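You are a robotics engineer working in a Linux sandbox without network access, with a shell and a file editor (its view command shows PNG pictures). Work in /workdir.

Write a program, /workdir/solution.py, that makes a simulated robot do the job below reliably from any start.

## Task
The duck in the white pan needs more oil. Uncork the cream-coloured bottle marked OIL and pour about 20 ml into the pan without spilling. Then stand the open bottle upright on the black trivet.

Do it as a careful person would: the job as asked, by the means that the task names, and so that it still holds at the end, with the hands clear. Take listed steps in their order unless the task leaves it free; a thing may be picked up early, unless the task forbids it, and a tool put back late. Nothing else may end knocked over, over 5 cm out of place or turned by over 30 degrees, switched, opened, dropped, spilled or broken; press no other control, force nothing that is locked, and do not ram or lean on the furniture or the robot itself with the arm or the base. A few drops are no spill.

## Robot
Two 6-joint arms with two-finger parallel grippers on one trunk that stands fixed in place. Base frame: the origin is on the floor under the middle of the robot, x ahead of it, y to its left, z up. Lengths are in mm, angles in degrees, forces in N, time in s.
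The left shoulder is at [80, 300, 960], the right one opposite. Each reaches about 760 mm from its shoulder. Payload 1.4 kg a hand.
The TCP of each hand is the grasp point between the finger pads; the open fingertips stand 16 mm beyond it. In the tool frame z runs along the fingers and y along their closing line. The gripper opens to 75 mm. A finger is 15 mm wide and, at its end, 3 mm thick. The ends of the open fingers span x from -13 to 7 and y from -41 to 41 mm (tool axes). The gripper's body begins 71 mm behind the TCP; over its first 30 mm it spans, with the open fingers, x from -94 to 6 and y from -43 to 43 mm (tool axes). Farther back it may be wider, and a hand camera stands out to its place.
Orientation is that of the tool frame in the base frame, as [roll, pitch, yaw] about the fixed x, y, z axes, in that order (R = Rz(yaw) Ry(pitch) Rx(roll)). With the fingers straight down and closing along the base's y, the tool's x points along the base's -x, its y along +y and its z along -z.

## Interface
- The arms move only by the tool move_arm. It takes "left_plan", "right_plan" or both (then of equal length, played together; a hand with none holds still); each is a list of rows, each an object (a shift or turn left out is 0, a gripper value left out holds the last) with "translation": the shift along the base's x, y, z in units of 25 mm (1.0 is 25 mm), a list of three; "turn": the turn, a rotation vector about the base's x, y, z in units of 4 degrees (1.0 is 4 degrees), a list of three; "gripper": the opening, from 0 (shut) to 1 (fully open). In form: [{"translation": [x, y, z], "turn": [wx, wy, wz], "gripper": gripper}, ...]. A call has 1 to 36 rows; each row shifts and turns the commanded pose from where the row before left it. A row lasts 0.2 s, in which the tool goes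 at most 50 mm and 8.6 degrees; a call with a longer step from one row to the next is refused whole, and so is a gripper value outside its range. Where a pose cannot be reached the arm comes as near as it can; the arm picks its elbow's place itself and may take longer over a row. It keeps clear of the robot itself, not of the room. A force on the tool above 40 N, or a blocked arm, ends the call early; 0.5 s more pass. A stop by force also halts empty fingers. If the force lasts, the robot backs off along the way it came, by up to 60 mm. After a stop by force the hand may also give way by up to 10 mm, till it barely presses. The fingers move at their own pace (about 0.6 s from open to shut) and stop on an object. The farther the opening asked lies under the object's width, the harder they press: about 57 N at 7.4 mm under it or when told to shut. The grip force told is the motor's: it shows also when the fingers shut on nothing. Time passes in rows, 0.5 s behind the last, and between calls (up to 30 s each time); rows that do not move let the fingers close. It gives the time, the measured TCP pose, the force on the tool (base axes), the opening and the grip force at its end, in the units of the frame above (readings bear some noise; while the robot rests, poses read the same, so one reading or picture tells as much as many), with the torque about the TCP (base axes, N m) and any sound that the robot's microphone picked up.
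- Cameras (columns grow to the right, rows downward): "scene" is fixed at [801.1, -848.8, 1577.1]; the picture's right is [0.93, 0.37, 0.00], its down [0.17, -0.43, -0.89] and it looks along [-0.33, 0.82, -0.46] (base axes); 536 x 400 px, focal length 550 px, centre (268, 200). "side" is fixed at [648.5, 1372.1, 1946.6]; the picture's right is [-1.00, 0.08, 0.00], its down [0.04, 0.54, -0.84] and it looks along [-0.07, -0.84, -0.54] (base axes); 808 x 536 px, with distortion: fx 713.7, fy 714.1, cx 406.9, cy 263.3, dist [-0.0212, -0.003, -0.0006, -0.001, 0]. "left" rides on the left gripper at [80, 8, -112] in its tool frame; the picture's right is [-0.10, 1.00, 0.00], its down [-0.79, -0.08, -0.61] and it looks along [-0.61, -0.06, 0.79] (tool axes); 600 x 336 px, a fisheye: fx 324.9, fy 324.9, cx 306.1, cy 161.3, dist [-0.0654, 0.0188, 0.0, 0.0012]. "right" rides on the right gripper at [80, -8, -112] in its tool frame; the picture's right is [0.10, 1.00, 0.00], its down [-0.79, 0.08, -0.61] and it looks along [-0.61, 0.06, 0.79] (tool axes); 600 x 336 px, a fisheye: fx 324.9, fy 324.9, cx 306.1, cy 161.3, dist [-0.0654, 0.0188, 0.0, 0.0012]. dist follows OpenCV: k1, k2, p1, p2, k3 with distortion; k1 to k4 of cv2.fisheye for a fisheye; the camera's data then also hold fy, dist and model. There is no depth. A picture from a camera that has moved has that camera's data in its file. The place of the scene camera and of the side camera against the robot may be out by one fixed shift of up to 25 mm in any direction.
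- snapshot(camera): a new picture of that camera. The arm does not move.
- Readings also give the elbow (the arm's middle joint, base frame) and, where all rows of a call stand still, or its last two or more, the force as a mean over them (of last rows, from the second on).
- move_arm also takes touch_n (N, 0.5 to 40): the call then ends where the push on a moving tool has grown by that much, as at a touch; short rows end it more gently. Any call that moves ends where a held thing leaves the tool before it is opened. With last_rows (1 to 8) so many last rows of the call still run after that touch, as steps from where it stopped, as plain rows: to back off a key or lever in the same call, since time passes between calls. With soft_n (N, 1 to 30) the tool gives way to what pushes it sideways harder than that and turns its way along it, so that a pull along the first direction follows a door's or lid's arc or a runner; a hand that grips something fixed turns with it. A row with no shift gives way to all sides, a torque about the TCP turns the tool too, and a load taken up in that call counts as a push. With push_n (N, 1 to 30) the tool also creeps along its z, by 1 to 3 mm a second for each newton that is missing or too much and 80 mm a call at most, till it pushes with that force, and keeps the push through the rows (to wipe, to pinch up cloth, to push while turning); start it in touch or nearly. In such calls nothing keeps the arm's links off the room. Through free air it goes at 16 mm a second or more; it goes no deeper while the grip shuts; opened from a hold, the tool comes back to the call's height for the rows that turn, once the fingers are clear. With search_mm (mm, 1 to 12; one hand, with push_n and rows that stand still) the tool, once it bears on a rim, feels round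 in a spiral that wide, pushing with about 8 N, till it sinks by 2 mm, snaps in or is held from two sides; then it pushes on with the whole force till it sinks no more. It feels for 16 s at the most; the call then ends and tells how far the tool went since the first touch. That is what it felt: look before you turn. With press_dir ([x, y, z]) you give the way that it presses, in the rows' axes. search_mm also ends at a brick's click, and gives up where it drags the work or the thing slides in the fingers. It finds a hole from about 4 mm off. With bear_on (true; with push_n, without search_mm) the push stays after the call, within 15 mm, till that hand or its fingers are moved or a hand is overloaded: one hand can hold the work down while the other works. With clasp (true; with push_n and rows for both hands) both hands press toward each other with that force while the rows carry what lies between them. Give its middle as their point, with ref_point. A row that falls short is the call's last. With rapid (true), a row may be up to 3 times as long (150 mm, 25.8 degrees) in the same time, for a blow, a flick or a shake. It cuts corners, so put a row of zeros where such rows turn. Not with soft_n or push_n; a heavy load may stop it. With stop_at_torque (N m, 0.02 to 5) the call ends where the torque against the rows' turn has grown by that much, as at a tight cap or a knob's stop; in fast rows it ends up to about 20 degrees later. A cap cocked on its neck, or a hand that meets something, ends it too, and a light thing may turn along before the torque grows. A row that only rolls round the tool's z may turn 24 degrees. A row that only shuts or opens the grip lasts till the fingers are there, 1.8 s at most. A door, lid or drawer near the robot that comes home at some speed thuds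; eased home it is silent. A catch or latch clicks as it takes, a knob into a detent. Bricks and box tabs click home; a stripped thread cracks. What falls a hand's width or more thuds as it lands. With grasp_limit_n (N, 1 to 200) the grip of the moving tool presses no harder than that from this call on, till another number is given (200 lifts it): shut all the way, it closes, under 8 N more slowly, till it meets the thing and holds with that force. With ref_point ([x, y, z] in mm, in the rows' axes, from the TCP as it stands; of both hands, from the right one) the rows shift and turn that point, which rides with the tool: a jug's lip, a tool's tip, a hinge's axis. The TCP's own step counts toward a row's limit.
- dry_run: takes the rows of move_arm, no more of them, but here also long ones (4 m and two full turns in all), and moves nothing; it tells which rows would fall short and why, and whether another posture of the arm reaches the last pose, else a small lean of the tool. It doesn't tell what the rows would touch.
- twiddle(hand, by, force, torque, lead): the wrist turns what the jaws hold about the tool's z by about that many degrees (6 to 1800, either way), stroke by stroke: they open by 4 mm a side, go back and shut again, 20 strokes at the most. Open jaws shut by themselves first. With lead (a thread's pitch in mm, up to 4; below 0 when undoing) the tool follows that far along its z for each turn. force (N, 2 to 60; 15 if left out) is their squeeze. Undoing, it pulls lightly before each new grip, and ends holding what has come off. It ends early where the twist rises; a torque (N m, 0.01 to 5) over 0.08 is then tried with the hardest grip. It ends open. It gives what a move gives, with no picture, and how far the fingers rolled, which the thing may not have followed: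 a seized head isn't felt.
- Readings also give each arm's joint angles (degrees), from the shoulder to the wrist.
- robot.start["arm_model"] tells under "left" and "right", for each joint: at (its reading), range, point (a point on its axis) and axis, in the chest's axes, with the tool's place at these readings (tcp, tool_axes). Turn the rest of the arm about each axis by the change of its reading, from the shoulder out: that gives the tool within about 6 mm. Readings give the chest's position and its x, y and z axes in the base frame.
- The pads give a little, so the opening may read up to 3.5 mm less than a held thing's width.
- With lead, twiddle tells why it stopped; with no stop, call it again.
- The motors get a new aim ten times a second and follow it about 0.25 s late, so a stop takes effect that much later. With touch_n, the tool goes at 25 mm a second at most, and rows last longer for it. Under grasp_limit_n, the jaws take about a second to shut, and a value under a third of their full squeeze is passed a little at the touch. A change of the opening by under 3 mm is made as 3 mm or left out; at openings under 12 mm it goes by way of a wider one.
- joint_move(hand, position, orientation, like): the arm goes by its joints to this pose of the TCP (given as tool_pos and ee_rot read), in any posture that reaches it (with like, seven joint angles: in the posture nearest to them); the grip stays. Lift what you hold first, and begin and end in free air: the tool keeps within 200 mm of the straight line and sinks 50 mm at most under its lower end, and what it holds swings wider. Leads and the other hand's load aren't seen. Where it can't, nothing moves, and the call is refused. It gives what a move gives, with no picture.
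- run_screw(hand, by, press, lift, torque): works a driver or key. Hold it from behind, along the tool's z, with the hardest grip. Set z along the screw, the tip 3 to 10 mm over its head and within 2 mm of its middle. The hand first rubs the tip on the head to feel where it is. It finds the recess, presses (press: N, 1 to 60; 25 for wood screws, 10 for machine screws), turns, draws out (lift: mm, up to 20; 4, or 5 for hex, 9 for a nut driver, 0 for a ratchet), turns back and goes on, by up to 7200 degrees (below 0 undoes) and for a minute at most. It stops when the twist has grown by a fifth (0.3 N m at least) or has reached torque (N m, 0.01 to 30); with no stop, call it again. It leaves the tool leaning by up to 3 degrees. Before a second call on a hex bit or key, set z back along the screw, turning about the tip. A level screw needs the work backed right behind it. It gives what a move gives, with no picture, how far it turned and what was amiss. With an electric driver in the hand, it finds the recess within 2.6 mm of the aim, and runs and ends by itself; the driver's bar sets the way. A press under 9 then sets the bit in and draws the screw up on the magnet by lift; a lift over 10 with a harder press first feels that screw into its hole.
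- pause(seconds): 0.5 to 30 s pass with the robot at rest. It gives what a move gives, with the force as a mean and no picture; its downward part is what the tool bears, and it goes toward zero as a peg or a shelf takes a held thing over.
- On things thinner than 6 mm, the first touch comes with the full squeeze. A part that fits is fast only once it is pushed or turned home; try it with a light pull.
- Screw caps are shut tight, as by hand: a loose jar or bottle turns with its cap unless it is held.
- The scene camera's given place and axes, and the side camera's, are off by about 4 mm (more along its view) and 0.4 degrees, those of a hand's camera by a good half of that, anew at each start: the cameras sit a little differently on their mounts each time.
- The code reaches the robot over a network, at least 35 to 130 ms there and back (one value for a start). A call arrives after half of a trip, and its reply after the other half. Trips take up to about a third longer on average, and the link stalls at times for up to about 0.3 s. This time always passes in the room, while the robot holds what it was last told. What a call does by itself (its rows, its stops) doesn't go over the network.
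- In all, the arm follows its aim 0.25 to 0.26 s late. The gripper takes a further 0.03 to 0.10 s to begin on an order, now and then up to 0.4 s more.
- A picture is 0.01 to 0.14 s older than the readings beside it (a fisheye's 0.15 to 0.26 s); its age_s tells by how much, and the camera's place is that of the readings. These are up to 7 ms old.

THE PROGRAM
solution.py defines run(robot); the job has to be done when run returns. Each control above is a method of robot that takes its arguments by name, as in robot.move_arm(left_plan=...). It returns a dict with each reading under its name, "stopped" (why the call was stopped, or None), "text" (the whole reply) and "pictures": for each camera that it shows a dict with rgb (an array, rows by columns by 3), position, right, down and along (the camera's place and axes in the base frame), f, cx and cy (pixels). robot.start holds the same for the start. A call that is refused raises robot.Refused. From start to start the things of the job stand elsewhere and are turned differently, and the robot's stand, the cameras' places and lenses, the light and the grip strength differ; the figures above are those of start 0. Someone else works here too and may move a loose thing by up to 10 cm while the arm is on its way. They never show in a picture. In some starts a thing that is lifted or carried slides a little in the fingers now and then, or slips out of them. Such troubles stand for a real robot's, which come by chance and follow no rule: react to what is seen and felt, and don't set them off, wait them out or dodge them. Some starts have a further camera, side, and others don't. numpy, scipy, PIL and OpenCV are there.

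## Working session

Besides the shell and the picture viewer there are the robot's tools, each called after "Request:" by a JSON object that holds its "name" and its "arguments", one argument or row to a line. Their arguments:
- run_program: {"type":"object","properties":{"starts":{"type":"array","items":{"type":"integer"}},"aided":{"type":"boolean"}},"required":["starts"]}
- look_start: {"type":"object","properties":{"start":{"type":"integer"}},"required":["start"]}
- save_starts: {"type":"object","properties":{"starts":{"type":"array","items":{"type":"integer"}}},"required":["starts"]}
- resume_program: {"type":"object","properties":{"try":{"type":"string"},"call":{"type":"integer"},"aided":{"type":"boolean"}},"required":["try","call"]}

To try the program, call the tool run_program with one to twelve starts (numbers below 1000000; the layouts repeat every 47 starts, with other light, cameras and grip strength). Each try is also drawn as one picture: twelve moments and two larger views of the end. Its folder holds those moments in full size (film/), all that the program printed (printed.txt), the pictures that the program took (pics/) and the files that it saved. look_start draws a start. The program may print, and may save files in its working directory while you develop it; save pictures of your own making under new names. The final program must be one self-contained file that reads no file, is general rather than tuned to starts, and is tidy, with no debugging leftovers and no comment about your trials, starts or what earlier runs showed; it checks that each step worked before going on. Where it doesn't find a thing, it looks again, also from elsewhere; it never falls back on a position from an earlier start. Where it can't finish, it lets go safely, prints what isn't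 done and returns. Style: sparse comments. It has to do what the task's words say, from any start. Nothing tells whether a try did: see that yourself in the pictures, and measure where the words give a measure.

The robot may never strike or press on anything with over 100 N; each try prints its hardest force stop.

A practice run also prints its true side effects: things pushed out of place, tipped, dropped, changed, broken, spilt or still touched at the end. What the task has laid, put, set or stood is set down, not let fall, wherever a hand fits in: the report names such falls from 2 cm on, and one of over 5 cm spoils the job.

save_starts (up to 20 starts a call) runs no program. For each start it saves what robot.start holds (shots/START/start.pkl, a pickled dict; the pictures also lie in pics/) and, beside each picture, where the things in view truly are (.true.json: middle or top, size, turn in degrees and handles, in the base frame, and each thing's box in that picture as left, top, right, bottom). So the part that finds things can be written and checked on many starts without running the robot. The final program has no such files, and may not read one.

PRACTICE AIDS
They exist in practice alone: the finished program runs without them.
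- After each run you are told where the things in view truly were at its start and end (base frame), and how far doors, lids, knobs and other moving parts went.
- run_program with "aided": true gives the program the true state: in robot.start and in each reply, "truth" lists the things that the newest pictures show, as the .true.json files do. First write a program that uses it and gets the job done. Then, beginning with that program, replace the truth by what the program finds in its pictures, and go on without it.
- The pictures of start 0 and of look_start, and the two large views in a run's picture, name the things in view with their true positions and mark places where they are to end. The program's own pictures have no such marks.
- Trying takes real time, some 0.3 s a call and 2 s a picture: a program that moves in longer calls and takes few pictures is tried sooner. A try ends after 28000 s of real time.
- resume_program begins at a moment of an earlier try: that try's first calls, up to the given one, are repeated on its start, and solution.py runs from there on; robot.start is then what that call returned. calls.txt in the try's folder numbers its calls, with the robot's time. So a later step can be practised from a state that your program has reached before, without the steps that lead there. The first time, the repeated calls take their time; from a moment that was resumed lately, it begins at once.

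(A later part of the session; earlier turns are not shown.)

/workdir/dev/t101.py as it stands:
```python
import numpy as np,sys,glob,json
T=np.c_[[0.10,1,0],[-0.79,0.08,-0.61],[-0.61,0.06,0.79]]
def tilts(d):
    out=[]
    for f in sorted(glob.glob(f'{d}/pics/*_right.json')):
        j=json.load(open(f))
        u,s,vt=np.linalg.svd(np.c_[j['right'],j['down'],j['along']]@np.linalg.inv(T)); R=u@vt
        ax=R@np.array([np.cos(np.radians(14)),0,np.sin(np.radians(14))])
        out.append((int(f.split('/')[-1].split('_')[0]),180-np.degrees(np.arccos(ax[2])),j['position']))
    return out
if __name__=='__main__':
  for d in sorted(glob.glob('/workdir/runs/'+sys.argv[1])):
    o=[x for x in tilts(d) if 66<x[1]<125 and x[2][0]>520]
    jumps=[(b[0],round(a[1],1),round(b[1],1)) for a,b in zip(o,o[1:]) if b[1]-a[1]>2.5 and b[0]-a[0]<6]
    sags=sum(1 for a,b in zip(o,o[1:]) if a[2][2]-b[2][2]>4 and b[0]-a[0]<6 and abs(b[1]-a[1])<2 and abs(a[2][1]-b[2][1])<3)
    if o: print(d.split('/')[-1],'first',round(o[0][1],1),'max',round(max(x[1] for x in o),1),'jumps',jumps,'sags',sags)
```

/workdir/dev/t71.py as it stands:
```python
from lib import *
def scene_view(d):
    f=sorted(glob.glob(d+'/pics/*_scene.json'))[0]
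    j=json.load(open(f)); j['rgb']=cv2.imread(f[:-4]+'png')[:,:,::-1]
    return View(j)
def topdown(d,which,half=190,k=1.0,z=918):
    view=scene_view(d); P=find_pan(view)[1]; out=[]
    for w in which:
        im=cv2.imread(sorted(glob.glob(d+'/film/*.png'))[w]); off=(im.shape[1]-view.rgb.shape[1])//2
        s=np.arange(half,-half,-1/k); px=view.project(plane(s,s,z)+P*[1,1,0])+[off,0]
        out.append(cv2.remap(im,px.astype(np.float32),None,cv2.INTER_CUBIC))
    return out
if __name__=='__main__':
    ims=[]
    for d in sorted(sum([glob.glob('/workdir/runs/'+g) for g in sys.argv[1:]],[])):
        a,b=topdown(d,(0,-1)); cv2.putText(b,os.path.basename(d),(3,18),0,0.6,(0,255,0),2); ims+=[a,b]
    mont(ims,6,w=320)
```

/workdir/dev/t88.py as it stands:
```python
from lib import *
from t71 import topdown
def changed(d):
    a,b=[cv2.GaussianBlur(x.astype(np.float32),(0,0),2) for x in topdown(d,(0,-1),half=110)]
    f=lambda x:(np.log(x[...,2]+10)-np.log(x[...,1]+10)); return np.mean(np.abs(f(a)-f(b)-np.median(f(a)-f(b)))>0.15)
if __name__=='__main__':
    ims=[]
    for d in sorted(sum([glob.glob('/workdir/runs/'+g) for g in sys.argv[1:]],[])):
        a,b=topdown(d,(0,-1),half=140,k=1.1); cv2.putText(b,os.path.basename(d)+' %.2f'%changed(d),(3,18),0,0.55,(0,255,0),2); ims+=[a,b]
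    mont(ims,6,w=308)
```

Request:
{"name": "run_program", "arguments": {
  "starts": [1400,1401,1402,1403,1404,1405,1406,1407,1408,1409,1410,1411]
}}

```text
start 1400: the program ran to its end; ended at 209 s after 328 calls; force stops 0; side effects: none; picture: runs/135_start1400/film.png
truly, at the start (base frame, mm): oil bottle middle [486.0, -66.0, 976.0], turned 179.0 degrees; shallow casserole pan middle [770.0, -60.0, 934.0], turned -90.0 degrees; trivet top [422.0, 216.0, 918.0], turned -169.0 degrees; trivet middle [422.0, 216.0, 909.0], turned -169.0 degrees; cork stopper middle [486.0, -66.0, 1055.0], turned 179.0 degrees; hob power key middle [624.0, 60.0, 905.0], slid to -0.0 (shut 0.0, open 2.0); top drawer unit drawer middle [640.0, 400.0, 777.0], slid to 0.0 (shut 0.0, open 635.0); slotted turner middle [758.0, 267.0, 916.0], turned -2.0 degrees; steel mixing bowl middle [715.0, 450.0, 950.0], turned -90.0 degrees; minus key middle [624.0, 15.0, 905.0], slid to -0.0 (shut 0.0, open 2.0)
truly, at the end (base frame, mm): oil bottle middle [419.0, 212.0, 994.0], turned -128.0 degrees; shallow casserole pan middle [770.0, -60.0, 934.0], turned -90.0 degrees; trivet top [422.0, 216.0, 918.0], turned -169.0 degrees; trivet middle [422.0, 216.0, 909.0], turned -169.0 degrees; cork stopper middle [429.0, 421.0, 913.0], turned 22.0 degrees; hob power key middle [624.0, 60.0, 905.0], slid to -0.0 (shut 0.0, open 2.0); minus key middle [624.0, 15.0, 905.0], slid to -0.0 (shut 0.0, open 2.0); plus key middle [624.0, -25.0, 905.0], slid to -0.0 (shut 0.0, open 2.0); duck piece middle [668.0, 4.0, 924.0], turned -90.0 degrees; duck piece middle [698.0, 43.0, 924.0], turned -90.0 degrees; duck piece middle [691.0, 6.0, 920.0], turned -90.0 degrees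; duck piece middle [706.0, 16.0, 920.0], turned -90.0 degrees; duck piece middle [729.0, 52.0, 925.0], turned -90.0 degrees; duck piece middle [685.0, -57.0, 919.0], turned -90.0 degrees; duck piece middle [665.0, -86.0, 921.0], turned -90.0 degrees; slotted turner middle [758.0, 267.0, 916.0], turned -2.0 degrees
truly, parts that move: hob power key slides from 0 (shut) to 2 (open) mm: -0 at the start, -0 to -0 on the way, -0 at the end; top drawer unit drawer slides from 0 (shut) to 635 (open) mm: 0 at the start, 0 to 0 on the way, 0 at the end; minus key slides from 0 (shut) to 2 (open) mm: -0 at the start, -0 to -0 on the way, -0 at the end; middle zone key slides from 0 (shut) to 2 (open) mm: -0 at the start, -0 to -0 on the way, -0 at the end; left zone key slides from 0 (shut) to 2 (open) mm: -0 at the start, -0 to -0 on the way, -0 at the end; right zone key slides from 0 (shut) to 2 (open) mm: -0 at the start, -0 to -0 on the way, -0 at the end; plus key slides from 0 (shut) to 2 (open) mm: -0 at the start, -0 to -0 on the way, -0 at the end

start 1401: the program ran to its end; ended at 233 s after 317 calls; force stops 0; side effects: none; picture: runs/135_start1401/film.png
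truly, at the start (base frame, mm): oil bottle middle [573.0, -110.0, 976.0], turned 11.0 degrees; shallow casserole pan middle [770.0, -60.0, 934.0], turned -90.0 degrees; trivet top [478.0, 61.0, 918.0], turned -164.0 degrees; trivet middle [478.0, 61.0, 909.0], turned -164.0 degrees; hob power key middle [624.0, 60.0, 905.0], slid to -0.0 (shut 0.0, open 2.0); top drawer unit drawer middle [640.0, 400.0, 777.0], slid to 0.0 (shut 0.0, open 635.0); slotted turner middle [758.0, 267.0, 916.0], turned -2.0 degrees; steel mixing bowl middle [715.0, 450.0, 950.0], turned -90.0 degrees; minus key middle [624.0, 15.0, 905.0], slid to -0.0 (shut 0.0, open 2.0)
truly, at the end (base frame, mm): oil bottle middle [497.0, 69.0, 994.0], turned 41.0 degrees; shallow casserole pan middle [770.0, -60.0, 934.0], turned -90.0 degrees; trivet top [478.0, 61.0, 918.0], turned -164.0 degrees; trivet middle [478.0, 61.0, 909.0], turned -164.0 degrees; cork stopper middle [514.0, 282.0, 913.0], turned 179.0 degrees; minus key middle [624.0, 15.0, 905.0], slid to -0.0 (shut 0.0, open 2.0); plus key middle [624.0, -25.0, 905.0], slid to -0.0 (shut 0.0, open 2.0); hob power key middle [624.0, 60.0, 905.0], slid to -0.0 (shut 0.0, open 2.0); left zone key middle [624.0, -90.0, 905.0], slid to -0.0 (shut 0.0, open 2.0); duck piece middle [668.0, 4.0, 924.0], turned -90.0 degrees; duck piece middle [665.0, -86.0, 921.0], turned -90.0 degrees; middle zone key middle [624.0, -145.0, 905.0], slid to -0.0 (shut 0.0, open 2.0); duck piece middle [685.0, -57.0, 919.0], turned -90.0 degrees; duck piece middle [691.0, 6.0, 920.0], turned -90.0 degrees; duck piece middle [698.0, 43.0, 924.0], turned -91.0 degrees; duck piece middle [706.0, 16.0, 920.0], turned -90.0 degrees
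truly, parts that move: hob power key slides from 0 (shut) to 2 (open) mm: -0 at the start, -0 to -0 on the way, -0 at the end; top drawer unit drawer slides from 0 (shut) to 635 (open) mm: 0 at the start, 0 to 0 on the way, 0 at the end; minus key slides from 0 (shut) to 2 (open) mm: -0 at the start, -0 to -0 on the way, -0 at the end; middle zone key slides from 0 (shut) to 2 (open) mm: -0 at the start, -0 to -0 on the way, -0 at the end; right zone key slides from 0 (shut) to 2 (open) mm: -0 at the start, -0 to -0 on the way, -0 at the end; left zone key slides from 0 (shut) to 2 (open) mm: -0 at the start, -0 to -0 on the way, -0 at the end; plus key slides from 0 (shut) to 2 (open) mm: -0 at the start, -0 to -0 on the way, -0 at the end

start 1402: the program ran to its end; ended at 181 s after 285 calls; force stops 0; side effects: none; picture: runs/135_start1402/film.png
truly, at the start (base frame, mm): oil bottle middle [507.0, -112.0, 976.0], turned 134.0 degrees; shallow casserole pan middle [770.0, -60.0, 934.0], turned -90.0 degrees; trivet top [469.0, 82.0, 918.0], turned 85.0 degrees; trivet middle [469.0, 82.0, 909.0], turned 85.0 degrees; hob power key middle [624.0, 60.0, 905.0], slid to -0.0 (shut 0.0, open 2.0); top drawer unit drawer middle [640.0, 400.0, 777.0], slid to 0.0 (shut 0.0, open 635.0); cork stopper middle [507.0, -112.0, 1055.0], turned 134.0 degrees; slotted turner middle [758.0, 267.0, 916.0], turned -2.0 degrees; steel mixing bowl middle [715.0, 450.0, 950.0], turned -90.0 degrees; minus key middle [624.0, 15.0, 905.0], slid to -0.0 (shut 0.0, open 2.0)
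truly, at the end (base frame, mm): oil bottle middle [485.0, 75.0, 994.0], turned 132.0 degrees; shallow casserole pan middle [770.0, -60.0, 934.0], turned -90.0 degrees; trivet top [469.0, 82.0, 918.0], turned 85.0 degrees; trivet middle [469.0, 82.0, 909.0], turned 85.0 degrees; cork stopper middle [485.0, 280.0, 913.0], turned -90.0 degrees; minus key middle [624.0, 15.0, 905.0], slid to -0.0 (shut 0.0, open 2.0); plus key middle [624.0, -25.0, 905.0], slid to -0.0 (shut 0.0, open 2.0); hob power key middle [624.0, 60.0, 905.0], slid to -0.0 (shut 0.0, open 2.0); left zone key middle [624.0, -90.0, 905.0], slid to -0.0 (shut 0.0, open 2.0); duck piece middle [668.0, 4.0, 924.0], turned -90.0 degrees; middle zone key middle [624.0, -145.0, 905.0], slid to -0.0 (shut 0.0, open 2.0); duck piece middle [665.0, -86.0, 921.0], turned -90.0 degrees; duck piece middle [685.0, -57.0, 919.0], turned -90.0 degrees; duck piece middle [691.0, 6.0, 920.0], turned -90.0 degrees; duck piece middle [698.0, 43.0, 924.0], turned -90.0 degrees; duck piece middle [690.0, -104.0, 923.0], turned -90.0 degrees
truly, parts that move: hob power key slides from 0 (shut) to 2 (open) mm: -0 at the start, -0 to -0 on the way, -0 at the end; top drawer unit drawer slides from 0 (shut) to 635 (open) mm: 0 at the start, 0 to 0 on the way, 0 at the end; minus key slides from 0 (shut) to 2 (open) mm: -0 at the start, -0 to -0 on the way, -0 at the end; right zone key slides from 0 (shut) to 2 (open) mm: -0 at the start, -0 to -0 on the way, -0 at the end; middle zone key slides from 0 (shut) to 2 (open) mm: -0 at the start, -0 to -0 on the way, -0 at the end; left zone key slides from 0 (shut) to 2 (open) mm: -0 at the start, -0 to -0 on the way, -0 at the end; plus key slides from 0 (shut) to 2 (open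) mm: -0 at the start, -0 to -0 on the way, -0 at the end

start 1403: the program ran to its end; ended at 191 s after 247 calls; force stops 0; side effects: none; picture: runs/135_start1403/film.png
truly, at the start (base frame, mm): oil bottle middle [426.0, -53.0, 976.0], turned -26.0 degrees; shallow casserole pan middle [770.0, -10.0, 934.0], turned -90.0 degrees; trivet top [404.0, 234.0, 918.0], turned -9.0 degrees; trivet middle [404.0, 234.0, 909.0], turned -9.0 degrees; cork stopper middle [426.0, -53.0, 1055.0], turned -26.0 degrees; hob power key middle [624.0, 110.0, 905.0], slid to -0.0 (shut 0.0, open 2.0); minus key middle [624.0, 65.0, 905.0], slid to -0.0 (shut 0.0, open 2.0); slotted turner middle [758.0, 317.0, 916.0], turned -2.0 degrees; plus key middle [624.0, 25.0, 905.0], slid to -0.0 (shut 0.0, open 2.0); top drawer unit drawer middle [640.0, 450.0, 777.0], slid to 0.0 (shut 0.0, open 635.0)
truly, at the end (base frame, mm): oil bottle middle [409.0, 239.0, 994.0], turned -31.0 degrees; shallow casserole pan middle [770.0, -10.0, 934.0], turned -90.0 degrees; trivet top [404.0, 234.0, 918.0], turned -9.0 degrees; trivet middle [404.0, 234.0, 909.0], turned -9.0 degrees; cork stopper middle [418.0, 442.0, 913.0], turned 110.0 degrees; hob power key middle [624.0, 110.0, 905.0], slid to -0.0 (shut 0.0, open 2.0); minus key middle [624.0, 65.0, 905.0], slid to -0.0 (shut 0.0, open 2.0); plus key middle [624.0, 25.0, 905.0], slid to -0.0 (shut 0.0, open 2.0); duck piece middle [668.0, 54.0, 924.0], turned -90.0 degrees; duck piece middle [698.0, 93.0, 924.0], turned -91.0 degrees; left zone key middle [624.0, -40.0, 905.0], slid to -0.0 (shut 0.0, open 2.0); duck piece middle [691.0, 56.0, 920.0], turned -90.0 degrees; duck piece middle [706.0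, 66.0, 920.0], turned -90.0 degrees; duck piece middle [685.0, -7.0, 919.0], turned -90.0 degrees; duck piece middle [665.0, -36.0, 921.0], turned -90.0 degrees; duck piece middle [729.0, 102.0, 925.0], turned -90.0 degrees
truly, parts that move: hob power key slides from 0 (shut) to 2 (open) mm: -0 at the start, -0 to -0 on the way, -0 at the end; minus key slides from 0 (shut) to 2 (open) mm: -0 at the start, -0 to -0 on the way, -0 at the end; plus key slides from 0 (shut) to 2 (open) mm: -0 at the start, -0 to -0 on the way, -0 at the end; top drawer unit drawer slides from 0 (shut) to 635 (open) mm: 0 at the start, 0 to 0 on the way, 0 at the end; right zone key slides from 0 (shut) to 2 (open) mm: -0 at the start, -0 to -0 on the way, -0 at the end; middle zone key slides from 0 (shut) to 2 (open) mm: -0 at the start, -0 to -0 on the way, -0 at the end; left zone key slides from 0 (shut) to 2 (open) mm: -0 at the start, -0 to -0 on the way, -0 at the end

start 1404: the program ran to its end; ended at 165 s after 248 calls; force stops 0; side effects: none; picture: runs/135_start1404/film.png
truly, at the start (base frame, mm): oil bottle middle [495.0, -110.0, 976.0], turned 134.0 degrees; shallow casserole pan middle [770.0, -160.0, 934.0], turned -90.0 degrees; trivet top [432.0, 129.0, 918.0], turned -164.0 degrees; trivet middle [432.0, 129.0, 909.0], turned -164.0 degrees; steel mixing bowl middle [715.0, 350.0, 950.0], turned -90.0 degrees; top drawer unit drawer middle [640.0, 300.0, 777.0], slid to 0.0 (shut 0.0, open 635.0); cork stopper middle [495.0, -110.0, 1055.0], turned 134.0 degrees; right zone key middle [624.0, -300.0, 905.0], slid to -0.0 (shut 0.0, open 2.0)
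truly, at the end (base frame, mm): oil bottle middle [441.0, 131.0, 994.0], turned 137.0 degrees; shallow casserole pan middle [770.0, -160.0, 934.0], turned -90.0 degrees; trivet top [432.0, 129.0, 918.0], turned -164.0 degrees; trivet middle [432.0, 129.0, 909.0], turned -164.0 degrees; cork stopper middle [454.0, 340.0, 913.0], turned -84.0 degrees; hob power key middle [624.0, -40.0, 905.0], slid to -0.0 (shut 0.0, open 2.0); minus key middle [624.0, -85.0, 905.0], slid to -0.0 (shut 0.0, open 2.0); plus key middle [624.0, -125.0, 905.0], slid to -0.0 (shut 0.0, open 2.0); duck piece middle [668.0, -96.0, 924.0], turned -90.0 degrees; duck piece middle [698.0, -57.0, 924.0], turned -91.0 degrees; duck piece middle [691.0, -94.0, 920.0], turned -90.0 degrees; left zone key middle [624.0, -190.0, 905.0], slid to -0.0 (shut 0.0, open 2.0); duck piece middle [706.0, -84.0, 920.0], turned -90.0 degrees; duck piece middle [729.0, -48.0, 925.0], turned -90.0 degrees; slotted turner middle [758.0, 167.0, 916.0], turned -2.0 degrees; duck piece middle [685.0, -157.0, 919.0], turned -90.0 degrees
truly, parts that move: top drawer unit drawer slides from 0 (shut) to 635 (open) mm: 0 at the start, 0 to 0 on the way, 0 at the end; right zone key slides from 0 (shut) to 2 (open) mm: -0 at the start, -0 to -0 on the way, -0 at the end; left zone key slides from 0 (shut) to 2 (open) mm: -0 at the start, -0 to -0 on the way, -0 at the end; plus key slides from 0 (shut) to 2 (open) mm: -0 at the start, -0 to -0 on the way, -0 at the end; middle zone key slides from 0 (shut) to 2 (open) mm: -0 at the start, -0 to -0 on the way, -0 at the end; minus key slides from 0 (shut) to 2 (open) mm: -0 at the start, -0 to -0 on the way, -0 at the end; hob power key slides from 0 (shut) to 2 (open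) mm: -0 at the start, -0 to -0 on the way, -0 at the end

start 1405: the program ran to its end; ended at 201 s after 275 calls; force stops 0; side effects: none; picture: runs/135_start1405/film.png
truly, at the start (base frame, mm): oil bottle middle [477.0, -104.0, 976.0], turned -32.0 degrees; shallow casserole pan middle [770.0, -60.0, 934.0], turned -90.0 degrees; trivet top [440.0, 187.0, 918.0], turned 89.0 degrees; trivet middle [440.0, 187.0, 909.0], turned 89.0 degrees; hob power key middle [624.0, 60.0, 905.0], slid to -0.0 (shut 0.0, open 2.0); cork stopper middle [477.0, -104.0, 1055.0], turned -32.0 degrees; top drawer unit drawer middle [640.0, 400.0, 777.0], slid to 0.0 (shut 0.0, open 635.0); slotted turner middle [758.0, 267.0, 916.0], turned -2.0 degrees; steel mixing bowl middle [715.0, 450.0, 950.0], turned -90.0 degrees
truly, at the end (base frame, mm): oil bottle middle [430.0, 202.0, 994.0], turned -39.0 degrees; shallow casserole pan middle [770.0, -60.0, 934.0], turned -90.0 degrees; trivet top [440.0, 187.0, 918.0], turned 89.0 degrees; trivet middle [440.0, 187.0, 909.0], turned 89.0 degrees; cork stopper middle [454.0, 387.0, 913.0], turned 98.0 degrees; hob power key middle [624.0, 60.0, 905.0], slid to -0.0 (shut 0.0, open 2.0); minus key middle [624.0, 15.0, 905.0], slid to -0.0 (shut 0.0, open 2.0); plus key middle [624.0, -25.0, 905.0], slid to -0.0 (shut 0.0, open 2.0); duck piece middle [668.0, 4.0, 924.0], turned -90.0 degrees; duck piece middle [698.0, 43.0, 924.0], turned -91.0 degrees; duck piece middle [691.0, 6.0, 920.0], turned -90.0 degrees; left zone key middle [624.0, -90.0, 905.0], slid to -0.0 (shut 0.0, open 2.0); duck piece middle [706.0, 16.0, 920.0], turned -90.0 degrees; duck piece middle [685.0, -57.0, 919.0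], turned -90.0 degrees; duck piece middle [729.0, 52.0, 925.0], turned -90.0 degrees; duck piece middle [665.0, -86.0, 921.0], turned -90.0 degrees
truly, parts that move: hob power key slides from 0 (shut) to 2 (open) mm: -0 at the start, -0 to -0 on the way, -0 at the end; top drawer unit drawer slides from 0 (shut) to 635 (open) mm: 0 at the start, 0 to 0 on the way, 0 at the end; middle zone key slides from 0 (shut) to 2 (open) mm: -0 at the start, -0 to -0 on the way, -0 at the end; right zone key slides from 0 (shut) to 2 (open) mm: -0 at the start, -0 to -0 on the way, -0 at the end; left zone key slides from 0 (shut) to 2 (open) mm: -0 at the start, -0 to -0 on the way, -0 at the end; plus key slides from 0 (shut) to 2 (open) mm: -0 at the start, -0 to -0 on the way, -0 at the end; minus key slides from 0 (shut) to 2 (open) mm: -0 at the start, -0 to -0 on the way, -0 at the end

start 1406: the program ran to its end; ended at 215 s after 323 calls; force stops 0; side effects: none; picture: runs/135_start1406/film.png
truly, at the start (base frame, mm): oil bottle middle [442.0, -184.0, 976.0], turned -162.0 degrees; shallow casserole pan middle [770.0, -60.0, 934.0], turned -90.0 degrees; trivet top [438.0, 134.0, 918.0], turned 41.0 degrees; trivet middle [438.0, 134.0, 909.0], turned 41.0 degrees; cork stopper middle [442.0, -184.0, 1055.0], turned -162.0 degrees; hob power key middle [624.0, 60.0, 905.0], slid to -0.0 (shut 0.0, open 2.0); top drawer unit drawer middle [640.0, 400.0, 777.0], slid to 0.0 (shut 0.0, open 635.0); slotted turner middle [758.0, 267.0, 916.0], turned -2.0 degrees; steel mixing bowl middle [715.0, 450.0, 950.0], turned -90.0 degrees; minus key middle [624.0, 15.0, 905.0], slid to -0.0 (shut 0.0, open 2.0)
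truly, at the end (base frame, mm): oil bottle middle [439.0, 128.0, 994.0], turned -130.0 degrees; shallow casserole pan middle [770.0, -60.0, 934.0], turned -90.0 degrees; trivet top [438.0, 134.0, 918.0], turned 40.0 degrees; trivet middle [438.0, 134.0, 909.0], turned 40.0 degrees; cork stopper middle [469.0, 338.0, 913.0], turned 6.0 degrees; hob power key middle [624.0, 60.0, 905.0], slid to -0.0 (shut 0.0, open 2.0); minus key middle [624.0, 15.0, 905.0], slid to -0.0 (shut 0.0, open 2.0); plus key middle [624.0, -25.0, 905.0], slid to -0.0 (shut 0.0, open 2.0); duck piece middle [668.0, 4.0, 924.0], turned -90.0 degrees; left zone key middle [624.0, -90.0, 905.0], slid to -0.0 (shut 0.0, open 2.0); duck piece middle [691.0, 6.0, 920.0], turned -90.0 degrees; duck piece middle [698.0, 43.0, 924.0], turned -91.0 degrees; duck piece middle [665.0, -86.0, 921.0], turned -90.0 degrees; duck piece middle [685.0, -57.0, 919.0], turned -90.0 degrees; middle zone key middle [624.0, -145.0, 905.0], slid to -0.0 (shut 0.0, open 2.0); duck piece middle [706.0, 16.0, 920.0], turned -90.0 degrees
truly, parts that move: hob power key slides from 0 (shut) to 2 (open) mm: -0 at the start, -0 to -0 on the way, -0 at the end; top drawer unit drawer slides from 0 (shut) to 635 (open) mm: 0 at the start, 0 to 0 on the way, 0 at the end; minus key slides from 0 (shut) to 2 (open) mm: -0 at the start, -0 to -0 on the way, -0 at the end; right zone key slides from 0 (shut) to 2 (open) mm: -0 at the start, -0 to -0 on the way, -0 at the end; middle zone key slides from 0 (shut) to 2 (open) mm: -0 at the start, -0 to -0 on the way, -0 at the end; left zone key slides from 0 (shut) to 2 (open) mm: -0 at the start, -0 to -0 on the way, -0 at the end; plus key slides from 0 (shut) to 2 (open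) mm: -0 at the start, -0 to -0 on the way, -0 at the end

start 1407: the program ran to its end; ended at 222 s after 301 calls; force stops 0; side effects: none; picture: runs/135_start1407/film.png
truly, at the start (base frame, mm): oil bottle middle [485.0, -102.0, 976.0], turned 115.0 degrees; shallow casserole pan middle [770.0, 40.0, 934.0], turned -90.0 degrees; trivet top [480.0, 192.0, 918.0], turned 63.0 degrees; trivet middle [480.0, 192.0, 909.0], turned 63.0 degrees; hob power key middle [624.0, 160.0, 905.0], slid to -0.0 (shut 0.0, open 2.0); minus key middle [624.0, 115.0, 905.0], slid to -0.0 (shut 0.0, open 2.0); plus key middle [624.0, 75.0, 905.0], slid to -0.0 (shut 0.0, open 2.0); duck piece middle [668.0, 104.0, 924.0], turned -90.0 degrees; duck piece middle [698.0, 143.0, 924.0], turned -90.0 degrees; slotted turner middle [758.0, 367.0, 916.0], turned -2.0 degrees; cork stopper middle [485.0, -102.0, 1055.0], turned 115.0 degrees; duck piece middle [691.0, 106.0, 920.0], turned -90.0 degrees
truly, at the end (base frame, mm): oil bottle middle [470.0, 206.0, 994.0], turned 141.0 degrees; shallow casserole pan middle [770.0, 40.0, 934.0], turned -90.0 degrees; trivet top [480.0, 192.0, 918.0], turned 63.0 degrees; trivet middle [480.0, 192.0, 909.0], turned 63.0 degrees; hob power key middle [624.0, 160.0, 905.0], slid to -0.0 (shut 0.0, open 2.0); minus key middle [624.0, 115.0, 905.0], slid to -0.0 (shut 0.0, open 2.0); plus key middle [624.0, 75.0, 905.0], slid to -0.0 (shut 0.0, open 2.0); duck piece middle [668.0, 104.0, 924.0], turned -90.0 degrees; left zone key middle [624.0, 10.0, 905.0], slid to -0.0 (shut 0.0, open 2.0); cork stopper middle [475.0, 404.0, 913.0], turned -77.0 degrees; duck piece middle [691.0, 106.0, 920.0], turned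 -90.0 degrees; duck piece middle [698.0, 143.0, 924.0], turned -91.0 degrees; duck piece middle [665.0, 14.0, 921.0], turned -90.0 degrees; duck piece middle [685.0, 43.0, 919.0], turned -90.0 degrees; duck piece middle [706.0, 116.0, 920.0], turned -90.0 degrees; middle zone key middle [624.0, -45.0, 905.0], slid to -0.0 (shut 0.0, open 2.0)
truly, parts that move: hob power key slides from 0 (shut) to 2 (open) mm: -0 at the start, -0 to -0 on the way, -0 at the end; minus key slides from 0 (shut) to 2 (open) mm: -0 at the start, -0 to -0 on the way, -0 at the end; plus key slides from 0 (shut) to 2 (open) mm: -0 at the start, -0 to -0 on the way, -0 at the end; right zone key slides from 0 (shut) to 2 (open) mm: -0 at the start, -0 to -0 on the way, -0 at the end; middle zone key slides from 0 (shut) to 2 (open) mm: -0 at the start, -0 to -0 on the way, -0 at the end; left zone key slides from 0 (shut) to 2 (open) mm: -0 at the start, -0 to -0 on the way, -0 at the end; top drawer unit drawer slides from 0 (shut) to 635 (open) mm: 0 at the start, 0 to 0 on the way, 0 at the end; second drawer unit drawer slides from 0 (shut) to 635 (open) mm: 0 at the start, 0 to 0 on the way, 0 at the end

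start 1408: the program ran to its end; ended at 185 s after 291 calls; force stops 0; side effects: none; picture: runs/135_start1408/film.png
truly, at the start (base frame, mm): oil bottle middle [549.0, -188.0, 976.0], turned 3.0 degrees; shallow casserole pan middle [770.0, -110.0, 934.0], turned -90.0 degrees; trivet top [448.0, 117.0, 918.0], turned 67.0 degrees; trivet middle [448.0, 117.0, 909.0], turned 67.0 degrees; cork stopper middle [549.0, -188.0, 1055.0], turned 3.0 degrees; top drawer unit drawer middle [640.0, 350.0, 777.0], slid to 0.0 (shut 0.0, open 635.0); steel mixing bowl middle [715.0, 400.0, 950.0], turned -90.0 degrees; slotted turner middle [758.0, 217.0, 916.0], turned -2.0 degrees; hob power key middle [624.0, 10.0, 905.0], slid to -0.0 (shut 0.0, open 2.0)
truly, at the end (base frame, mm): oil bottle middle [454.0, 115.0, 994.0], turned 45.0 degrees; shallow casserole pan middle [770.0, -110.0, 934.0], turned -90.0 degrees; trivet top [448.0, 117.0, 918.0], turned 67.0 degrees; trivet middle [448.0, 117.0, 909.0], turned 67.0 degrees; cork stopper middle [465.0, 318.0, 913.0], turned -177.0 degrees; hob power key middle [624.0, 10.0, 905.0], slid to -0.0 (shut 0.0, open 2.0); minus key middle [624.0, -35.0, 905.0], slid to -0.0 (shut 0.0, open 2.0); plus key middle [624.0, -75.0, 905.0], slid to -0.0 (shut 0.0, open 2.0); duck piece middle [668.0, -46.0, 924.0], turned -90.0 degrees; duck piece middle [698.0, -7.0, 924.0], turned -91.0 degrees; left zone key middle [624.0, -140.0, 905.0], slid to -0.0 (shut 0.0, open 2.0); duck piece middle [691.0, -44.0, 920.0], turned -90.0 degrees; duck piece middle [706.0, -34.0, 920.0], turned -90.0 degrees; duck piece middle [685.0, -107.0, 919.0], turned -90.0 degrees; duck piece middle [665.0, -136.0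, 921.0], turned -90.0 degrees; duck piece middle [729.0, 2.0, 925.0], turned -90.0 degrees
truly, parts that move: top drawer unit drawer slides from 0 (shut) to 635 (open) mm: 0 at the start, 0 to 0 on the way, 0 at the end; hob power key slides from 0 (shut) to 2 (open) mm: -0 at the start, -0 to -0 on the way, -0 at the end; right zone key slides from 0 (shut) to 2 (open) mm: -0 at the start, -0 to -0 on the way, -0 at the end; middle zone key slides from 0 (shut) to 2 (open) mm: -0 at the start, -0 to -0 on the way, -0 at the end; left zone key slides from 0 (shut) to 2 (open) mm: -0 at the start, -0 to -0 on the way, -0 at the end; plus key slides from 0 (shut) to 2 (open) mm: -0 at the start, -0 to -0 on the way, -0 at the end; minus key slides from 0 (shut) to 2 (open) mm: -0 at the start, -0 to -0 on the way, -0 at the end

start 1409: the program ran to its end; ended at 182 s after 282 calls; force stops 0; side effects: duck was pushed out of place; picture: runs/135_start1409/film.png
truly, at the start (base frame, mm): oil bottle middle [427.0, -117.0, 976.0], turned -130.0 degrees; shallow casserole pan middle [770.0, -10.0, 934.0], turned -90.0 degrees; trivet top [443.0, 105.0, 918.0], turned 157.0 degrees; trivet middle [443.0, 105.0, 909.0], turned 157.0 degrees; hob power key middle [624.0, 110.0, 905.0], slid to -0.0 (shut 0.0, open 2.0); cork stopper middle [427.0, -117.0, 1055.0], turned -130.0 degrees; minus key middle [624.0, 65.0, 905.0], slid to -0.0 (shut 0.0, open 2.0); slotted turner middle [758.0, 317.0, 916.0], turned -2.0 degrees; top drawer unit drawer middle [640.0, 450.0, 777.0], slid to 0.0 (shut 0.0, open 635.0)
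truly, at the end (base frame, mm): oil bottle middle [428.0, 110.0, 994.0], turned -131.0 degrees; shallow casserole pan middle [770.0, -10.0, 934.0], turned -90.0 degrees; trivet top [443.0, 105.0, 918.0], turned 157.0 degrees; trivet middle [443.0, 105.0, 909.0], turned 157.0 degrees; cork stopper middle [445.0, 300.0, 913.0], turned -1.0 degrees; duck piece middle [640.0, 5.0, 932.0], turned 136.0 degrees; plus key middle [624.0, 25.0, 905.0], slid to -0.0 (shut 0.0, open 2.0); minus key middle [624.0, 65.0, 905.0], slid to -0.0 (shut 0.0, open 2.0); hob power key middle [624.0, 110.0, 905.0], slid to -0.0 (shut 0.0, open 2.0); left zone key middle [624.0, -40.0, 905.0], slid to -0.0 (shut 0.0, open 2.0); duck piece middle [667.0, 54.0, 924.0], turned -94.0 degrees; middle zone key middle [624.0, -95.0, 905.0], slid to -0.0 (shut 0.0, open 2.0); duck piece middle [689.0, -8.0, 926.0], turned -151.0 degrees; duck piece middle [695.0, 57.0, 920.0], turned -90.0 degrees; right zone key middle [624.0, -150.0, 905.0], slid to -0.0 (shut 0.0, open 2.0); duck piece middle [698.0, 93.0, 924.0], turned -91.0 degrees
truly, parts that move: hob power key slides from 0 (shut) to 2 (open) mm: -0 at the start, -0 to -0 on the way, -0 at the end; minus key slides from 0 (shut) to 2 (open) mm: -0 at the start, -0 to -0 on the way, -0 at the end; top drawer unit drawer slides from 0 (shut) to 635 (open) mm: 0 at the start, 0 to 0 on the way, 0 at the end; right zone key slides from 0 (shut) to 2 (open) mm: -0 at the start, -0 to -0 on the way, -0 at the end; middle zone key slides from 0 (shut) to 2 (open) mm: -0 at the start, -0 to -0 on the way, -0 at the end; left zone key slides from 0 (shut) to 2 (open) mm: -0 at the start, -0 to -0 on the way, -0 at the end; plus key slides from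 0 (shut) to 2 (open) mm: -0 at the start, -0 to -0 on the way, -0 at the end

start 1410: the program ran to its end; ended at 207 s after 298 calls; force stops 0; side effects: none; picture: runs/135_start1410/film.png
truly, at the start (base frame, mm): oil bottle middle [420.0, -154.0, 976.0], turned 37.0 degrees; shallow casserole pan middle [770.0, -60.0, 934.0], turned -90.0 degrees; trivet top [430.0, 206.0, 918.0], turned -119.0 degrees; trivet middle [430.0, 206.0, 909.0], turned -119.0 degrees; cork stopper middle [420.0, -154.0, 1055.0], turned 37.0 degrees; hob power key middle [624.0, 60.0, 905.0], slid to -0.0 (shut 0.0, open 2.0); top drawer unit drawer middle [640.0, 400.0, 777.0], slid to 0.0 (shut 0.0, open 635.0); slotted turner middle [758.0, 267.0, 916.0], turned -2.0 degrees; steel mixing bowl middle [715.0, 450.0, 950.0], turned -90.0 degrees; minus key middle [624.0, 15.0, 905.0], slid to -0.0 (shut 0.0, open 2.0)
truly, at the end (base frame, mm): oil bottle middle [433.0, 195.0, 994.0], turned 52.0 degrees; shallow casserole pan middle [770.0, -60.0, 934.0], turned -90.0 degrees; trivet top [430.0, 206.0, 918.0], turned -119.0 degrees; trivet middle [430.0, 206.0, 909.0], turned -119.0 degrees; cork stopper middle [478.0, 435.0, 912.0], turned -80.0 degrees; hob power key middle [624.0, 60.0, 905.0], slid to -0.0 (shut 0.0, open 2.0); minus key middle [624.0, 15.0, 905.0], slid to -0.0 (shut 0.0, open 2.0); plus key middle [624.0, -25.0, 905.0], slid to -0.0 (shut 0.0, open 2.0); duck piece middle [668.0, 4.0, 924.0], turned -90.0 degrees; duck piece middle [698.0, 43.0, 924.0], turned -91.0 degrees; duck piece middle [691.0, 6.0, 920.0], turned -90.0 degrees; left zone key middle [624.0, -90.0, 905.0], slid to -0.0 (shut 0.0, open 2.0); duck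 piece middle [706.0, 16.0, 920.0], turned -90.0 degrees; duck piece middle [685.0, -57.0, 919.0], turned -90.0 degrees; duck piece middle [729.0, 52.0, 925.0], turned -90.0 degrees; duck piece middle [665.0, -86.0, 921.0], turned -90.0 degrees
truly, parts that move: hob power key slides from 0 (shut) to 2 (open) mm: -0 at the start, -0 to -0 on the way, -0 at the end; top drawer unit drawer slides from 0 (shut) to 635 (open) mm: 0 at the start, 0 to 0 on the way, 0 at the end; minus key slides from 0 (shut) to 2 (open) mm: -0 at the start, -0 to -0 on the way, -0 at the end; right zone key slides from 0 (shut) to 2 (open) mm: -0 at the start, -0 to -0 on the way, -0 at the end; middle zone key slides from 0 (shut) to 2 (open) mm: -0 at the start, -0 to -0 on the way, -0 at the end; left zone key slides from 0 (shut) to 2 (open) mm: -0 at the start, -0 to -0 on the way, -0 at the end; plus key slides from 0 (shut) to 2 (open) mm: -0 at the start, -0 to -0 on the way, -0 at the end

start 1411: the program ran to its end; ended at 161 s after 241 calls; force stops 0; side effects: none; picture: runs/135_start1411/film.png
truly, at the start (base frame, mm): oil bottle middle [414.0, -125.0, 976.0], turned -96.0 degrees; shallow casserole pan middle [770.0, -110.0, 934.0], turned -90.0 degrees; trivet top [418.0, 130.0, 918.0], turned 164.0 degrees; trivet middle [418.0, 130.0, 909.0], turned 164.0 degrees; cork stopper middle [414.0, -125.0, 1055.0], turned -96.0 degrees; top drawer unit drawer middle [640.0, 350.0, 777.0], slid to 0.0 (shut 0.0, open 635.0); steel mixing bowl middle [715.0, 400.0, 950.0], turned -90.0 degrees; slotted turner middle [758.0, 217.0, 916.0], turned -2.0 degrees; hob power key middle [624.0, 10.0, 905.0], slid to -0.0 (shut 0.0, open 2.0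)
truly, at the end (base frame, mm): oil bottle middle [408.0, 137.0, 994.0], turned -38.0 degrees; shallow casserole pan middle [770.0, -110.0, 934.0], turned -90.0 degrees; trivet top [418.0, 130.0, 918.0], turned 164.0 degrees; trivet middle [418.0, 130.0, 909.0], turned 164.0 degrees; cork stopper middle [425.0, 332.0, 913.0], turned 95.0 degrees; hob power key middle [624.0, 10.0, 905.0], slid to -0.0 (shut 0.0, open 2.0); minus key middle [624.0, -35.0, 905.0], slid to -0.0 (shut 0.0, open 2.0); plus key middle [624.0, -75.0, 905.0], slid to -0.0 (shut 0.0, open 2.0); duck piece middle [668.0, -46.0, 924.0], turned -90.0 degrees; duck piece middle [698.0, -7.0, 924.0], turned -91.0 degrees; duck piece middle [691.0, -44.0, 920.0], turned -90.0 degrees; duck piece middle [706.0, -34.0, 920.0], turned -90.0 degrees; duck piece middle [685.0, -107.0, 919.0], turned -90.0 degrees; duck piece middle [665.0, -136.0, 921.0], turned -90.0 degrees; duck piece middle [729.0, 2.0, 925.0], turned -90.0 degrees; middle zone key middle [624.0, -195.0, 905.0], slid to -0.0 (shut 0.0, open 2.0)
truly, parts that move: top drawer unit drawer slides from 0 (shut) to 635 (open) mm: 0 at the start, 0 to 0 on the way, 0 at the end; hob power key slides from 0 (shut) to 2 (open) mm: -0 at the start, -0 to -0 on the way, -0 at the end; middle zone key slides from 0 (shut) to 2 (open) mm: -0 at the start, -0 to -0 on the way, -0 at the end; left zone key slides from 0 (shut) to 2 (open) mm: -0 at the start, -0 to -0 on the way, -0 at the end; right zone key slides from 0 (shut) to 2 (open) mm: -0 at the start, -0 to -0 on the way, -0 at the end; plus key slides from 0 (shut) to 2 (open) mm: -0 at the start, -0 to -0 on the way, -0 at the end; minus key slides from 0 (shut) to 2 (open) mm: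 -0 at the start, -0 to -0 on the way, -0 at the end
```

```bash
cd /workdir; for d in runs/135_*; do echo "$d printed=$(wc -c < $d/printed.txt) joint_move=$(grep -c joint_move $d/calls.txt) blocked=$(grep -ci blocked $d/calls.txt)"; done; python dev/t101.py '135*'; cd dev; python t88.py '135*'; cp v.png v88.png; python t76.py '135*'; cp v.png v76.png
```

```text
runs/135_start1400 printed=0 joint_move=0 blocked=0
runs/135_start1401 printed=0 joint_move=0 blocked=0
runs/135_start1402 printed=0 joint_move=0 blocked=0
runs/135_start1403 printed=0 joint_move=0 blocked=0
runs/135_start1404 printed=0 joint_move=0 blocked=0
runs/135_start1405 printed=0 joint_move=0 blocked=0
runs/135_start1406 printed=0 joint_move=0 blocked=0
runs/135_start1407 printed=0 joint_move=0 blocked=0
runs/135_start1408 printed=0 joint_move=0 blocked=0
runs/135_start1409 printed=0 joint_move=0 blocked=0
runs/135_start1410 printed=0 joint_move=0 blocked=0
runs/135_start1411 printed=0 joint_move=0 blocked=0
135_start1400 first 67.1 max 90.4 jumps [(103, np.float64(67.1), np.float64(70.3)), (328, np.float64(86.3), np.float64(90.4))] sags 0
135_start1401 first 68.9 max 89.1 jumps [(135, np.float64(68.9), np.float64(72.0)), (317, np.float64(84.6), np.float64(89.1))] sags 0
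135_start1402 first 69.2 max 89.5 jumps [(101, np.float64(69.2), np.float64(71.9)), (284, np.float64(84.7), np.float64(89.5))] sags 0
135_start1403 first 72.2 max 90.4 jumps [(93, np.float64(72.2), np.float64(76.0)), (245, np.float64(85.8), np.float64(90.4))] sags 0
135_start1404 first 69.9 max 87.5 jumps [(92, np.float64(69.9), np.float64(73.3)), (243, np.float64(83.6), np.float64(87.5))] sags 0
135_start1405 first 73.0 max 92.7 jumps [(96, np.float64(73.0), np.float64(76.0)), (273, np.float64(88.0), np.float64(92.7))] sags 0
135_start1406 first 73.6 max 96.9 jumps [(102, np.float64(73.6), np.float64(77.2)), (323, np.float64(92.3), np.float64(96.9))] sags 0
135_start1407 first 66.8 max 86.7 jumps [(122, np.float64(66.8), np.float64(70.0)), (291, np.float64(82.1), np.float64(86.6))] sags 0
135_start1408 first 71.6 max 93.2 jumps [(87, np.float64(71.6), np.float64(75.1)), (288, np.float64(88.9), np.float64(93.2))] sags 0
135_start1409 first 68.6 max 85.3 jumps [(278, np.float64(81.1), np.float64(85.3))] sags 0
135_start1410 first 69.8 max 91.1 jumps [(101, np.float64(69.8), np.float64(73.0)), (297, np.float64(86.8), np.float64(91.1))] sags 0
135_start1411 first 69.7 max 88.1 jumps [(90, np.float64(69.7), np.float64(73.4)), (235, np.float64(83.2), np.float64(88.1))] sags 0
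pours 12 blobs 16
```

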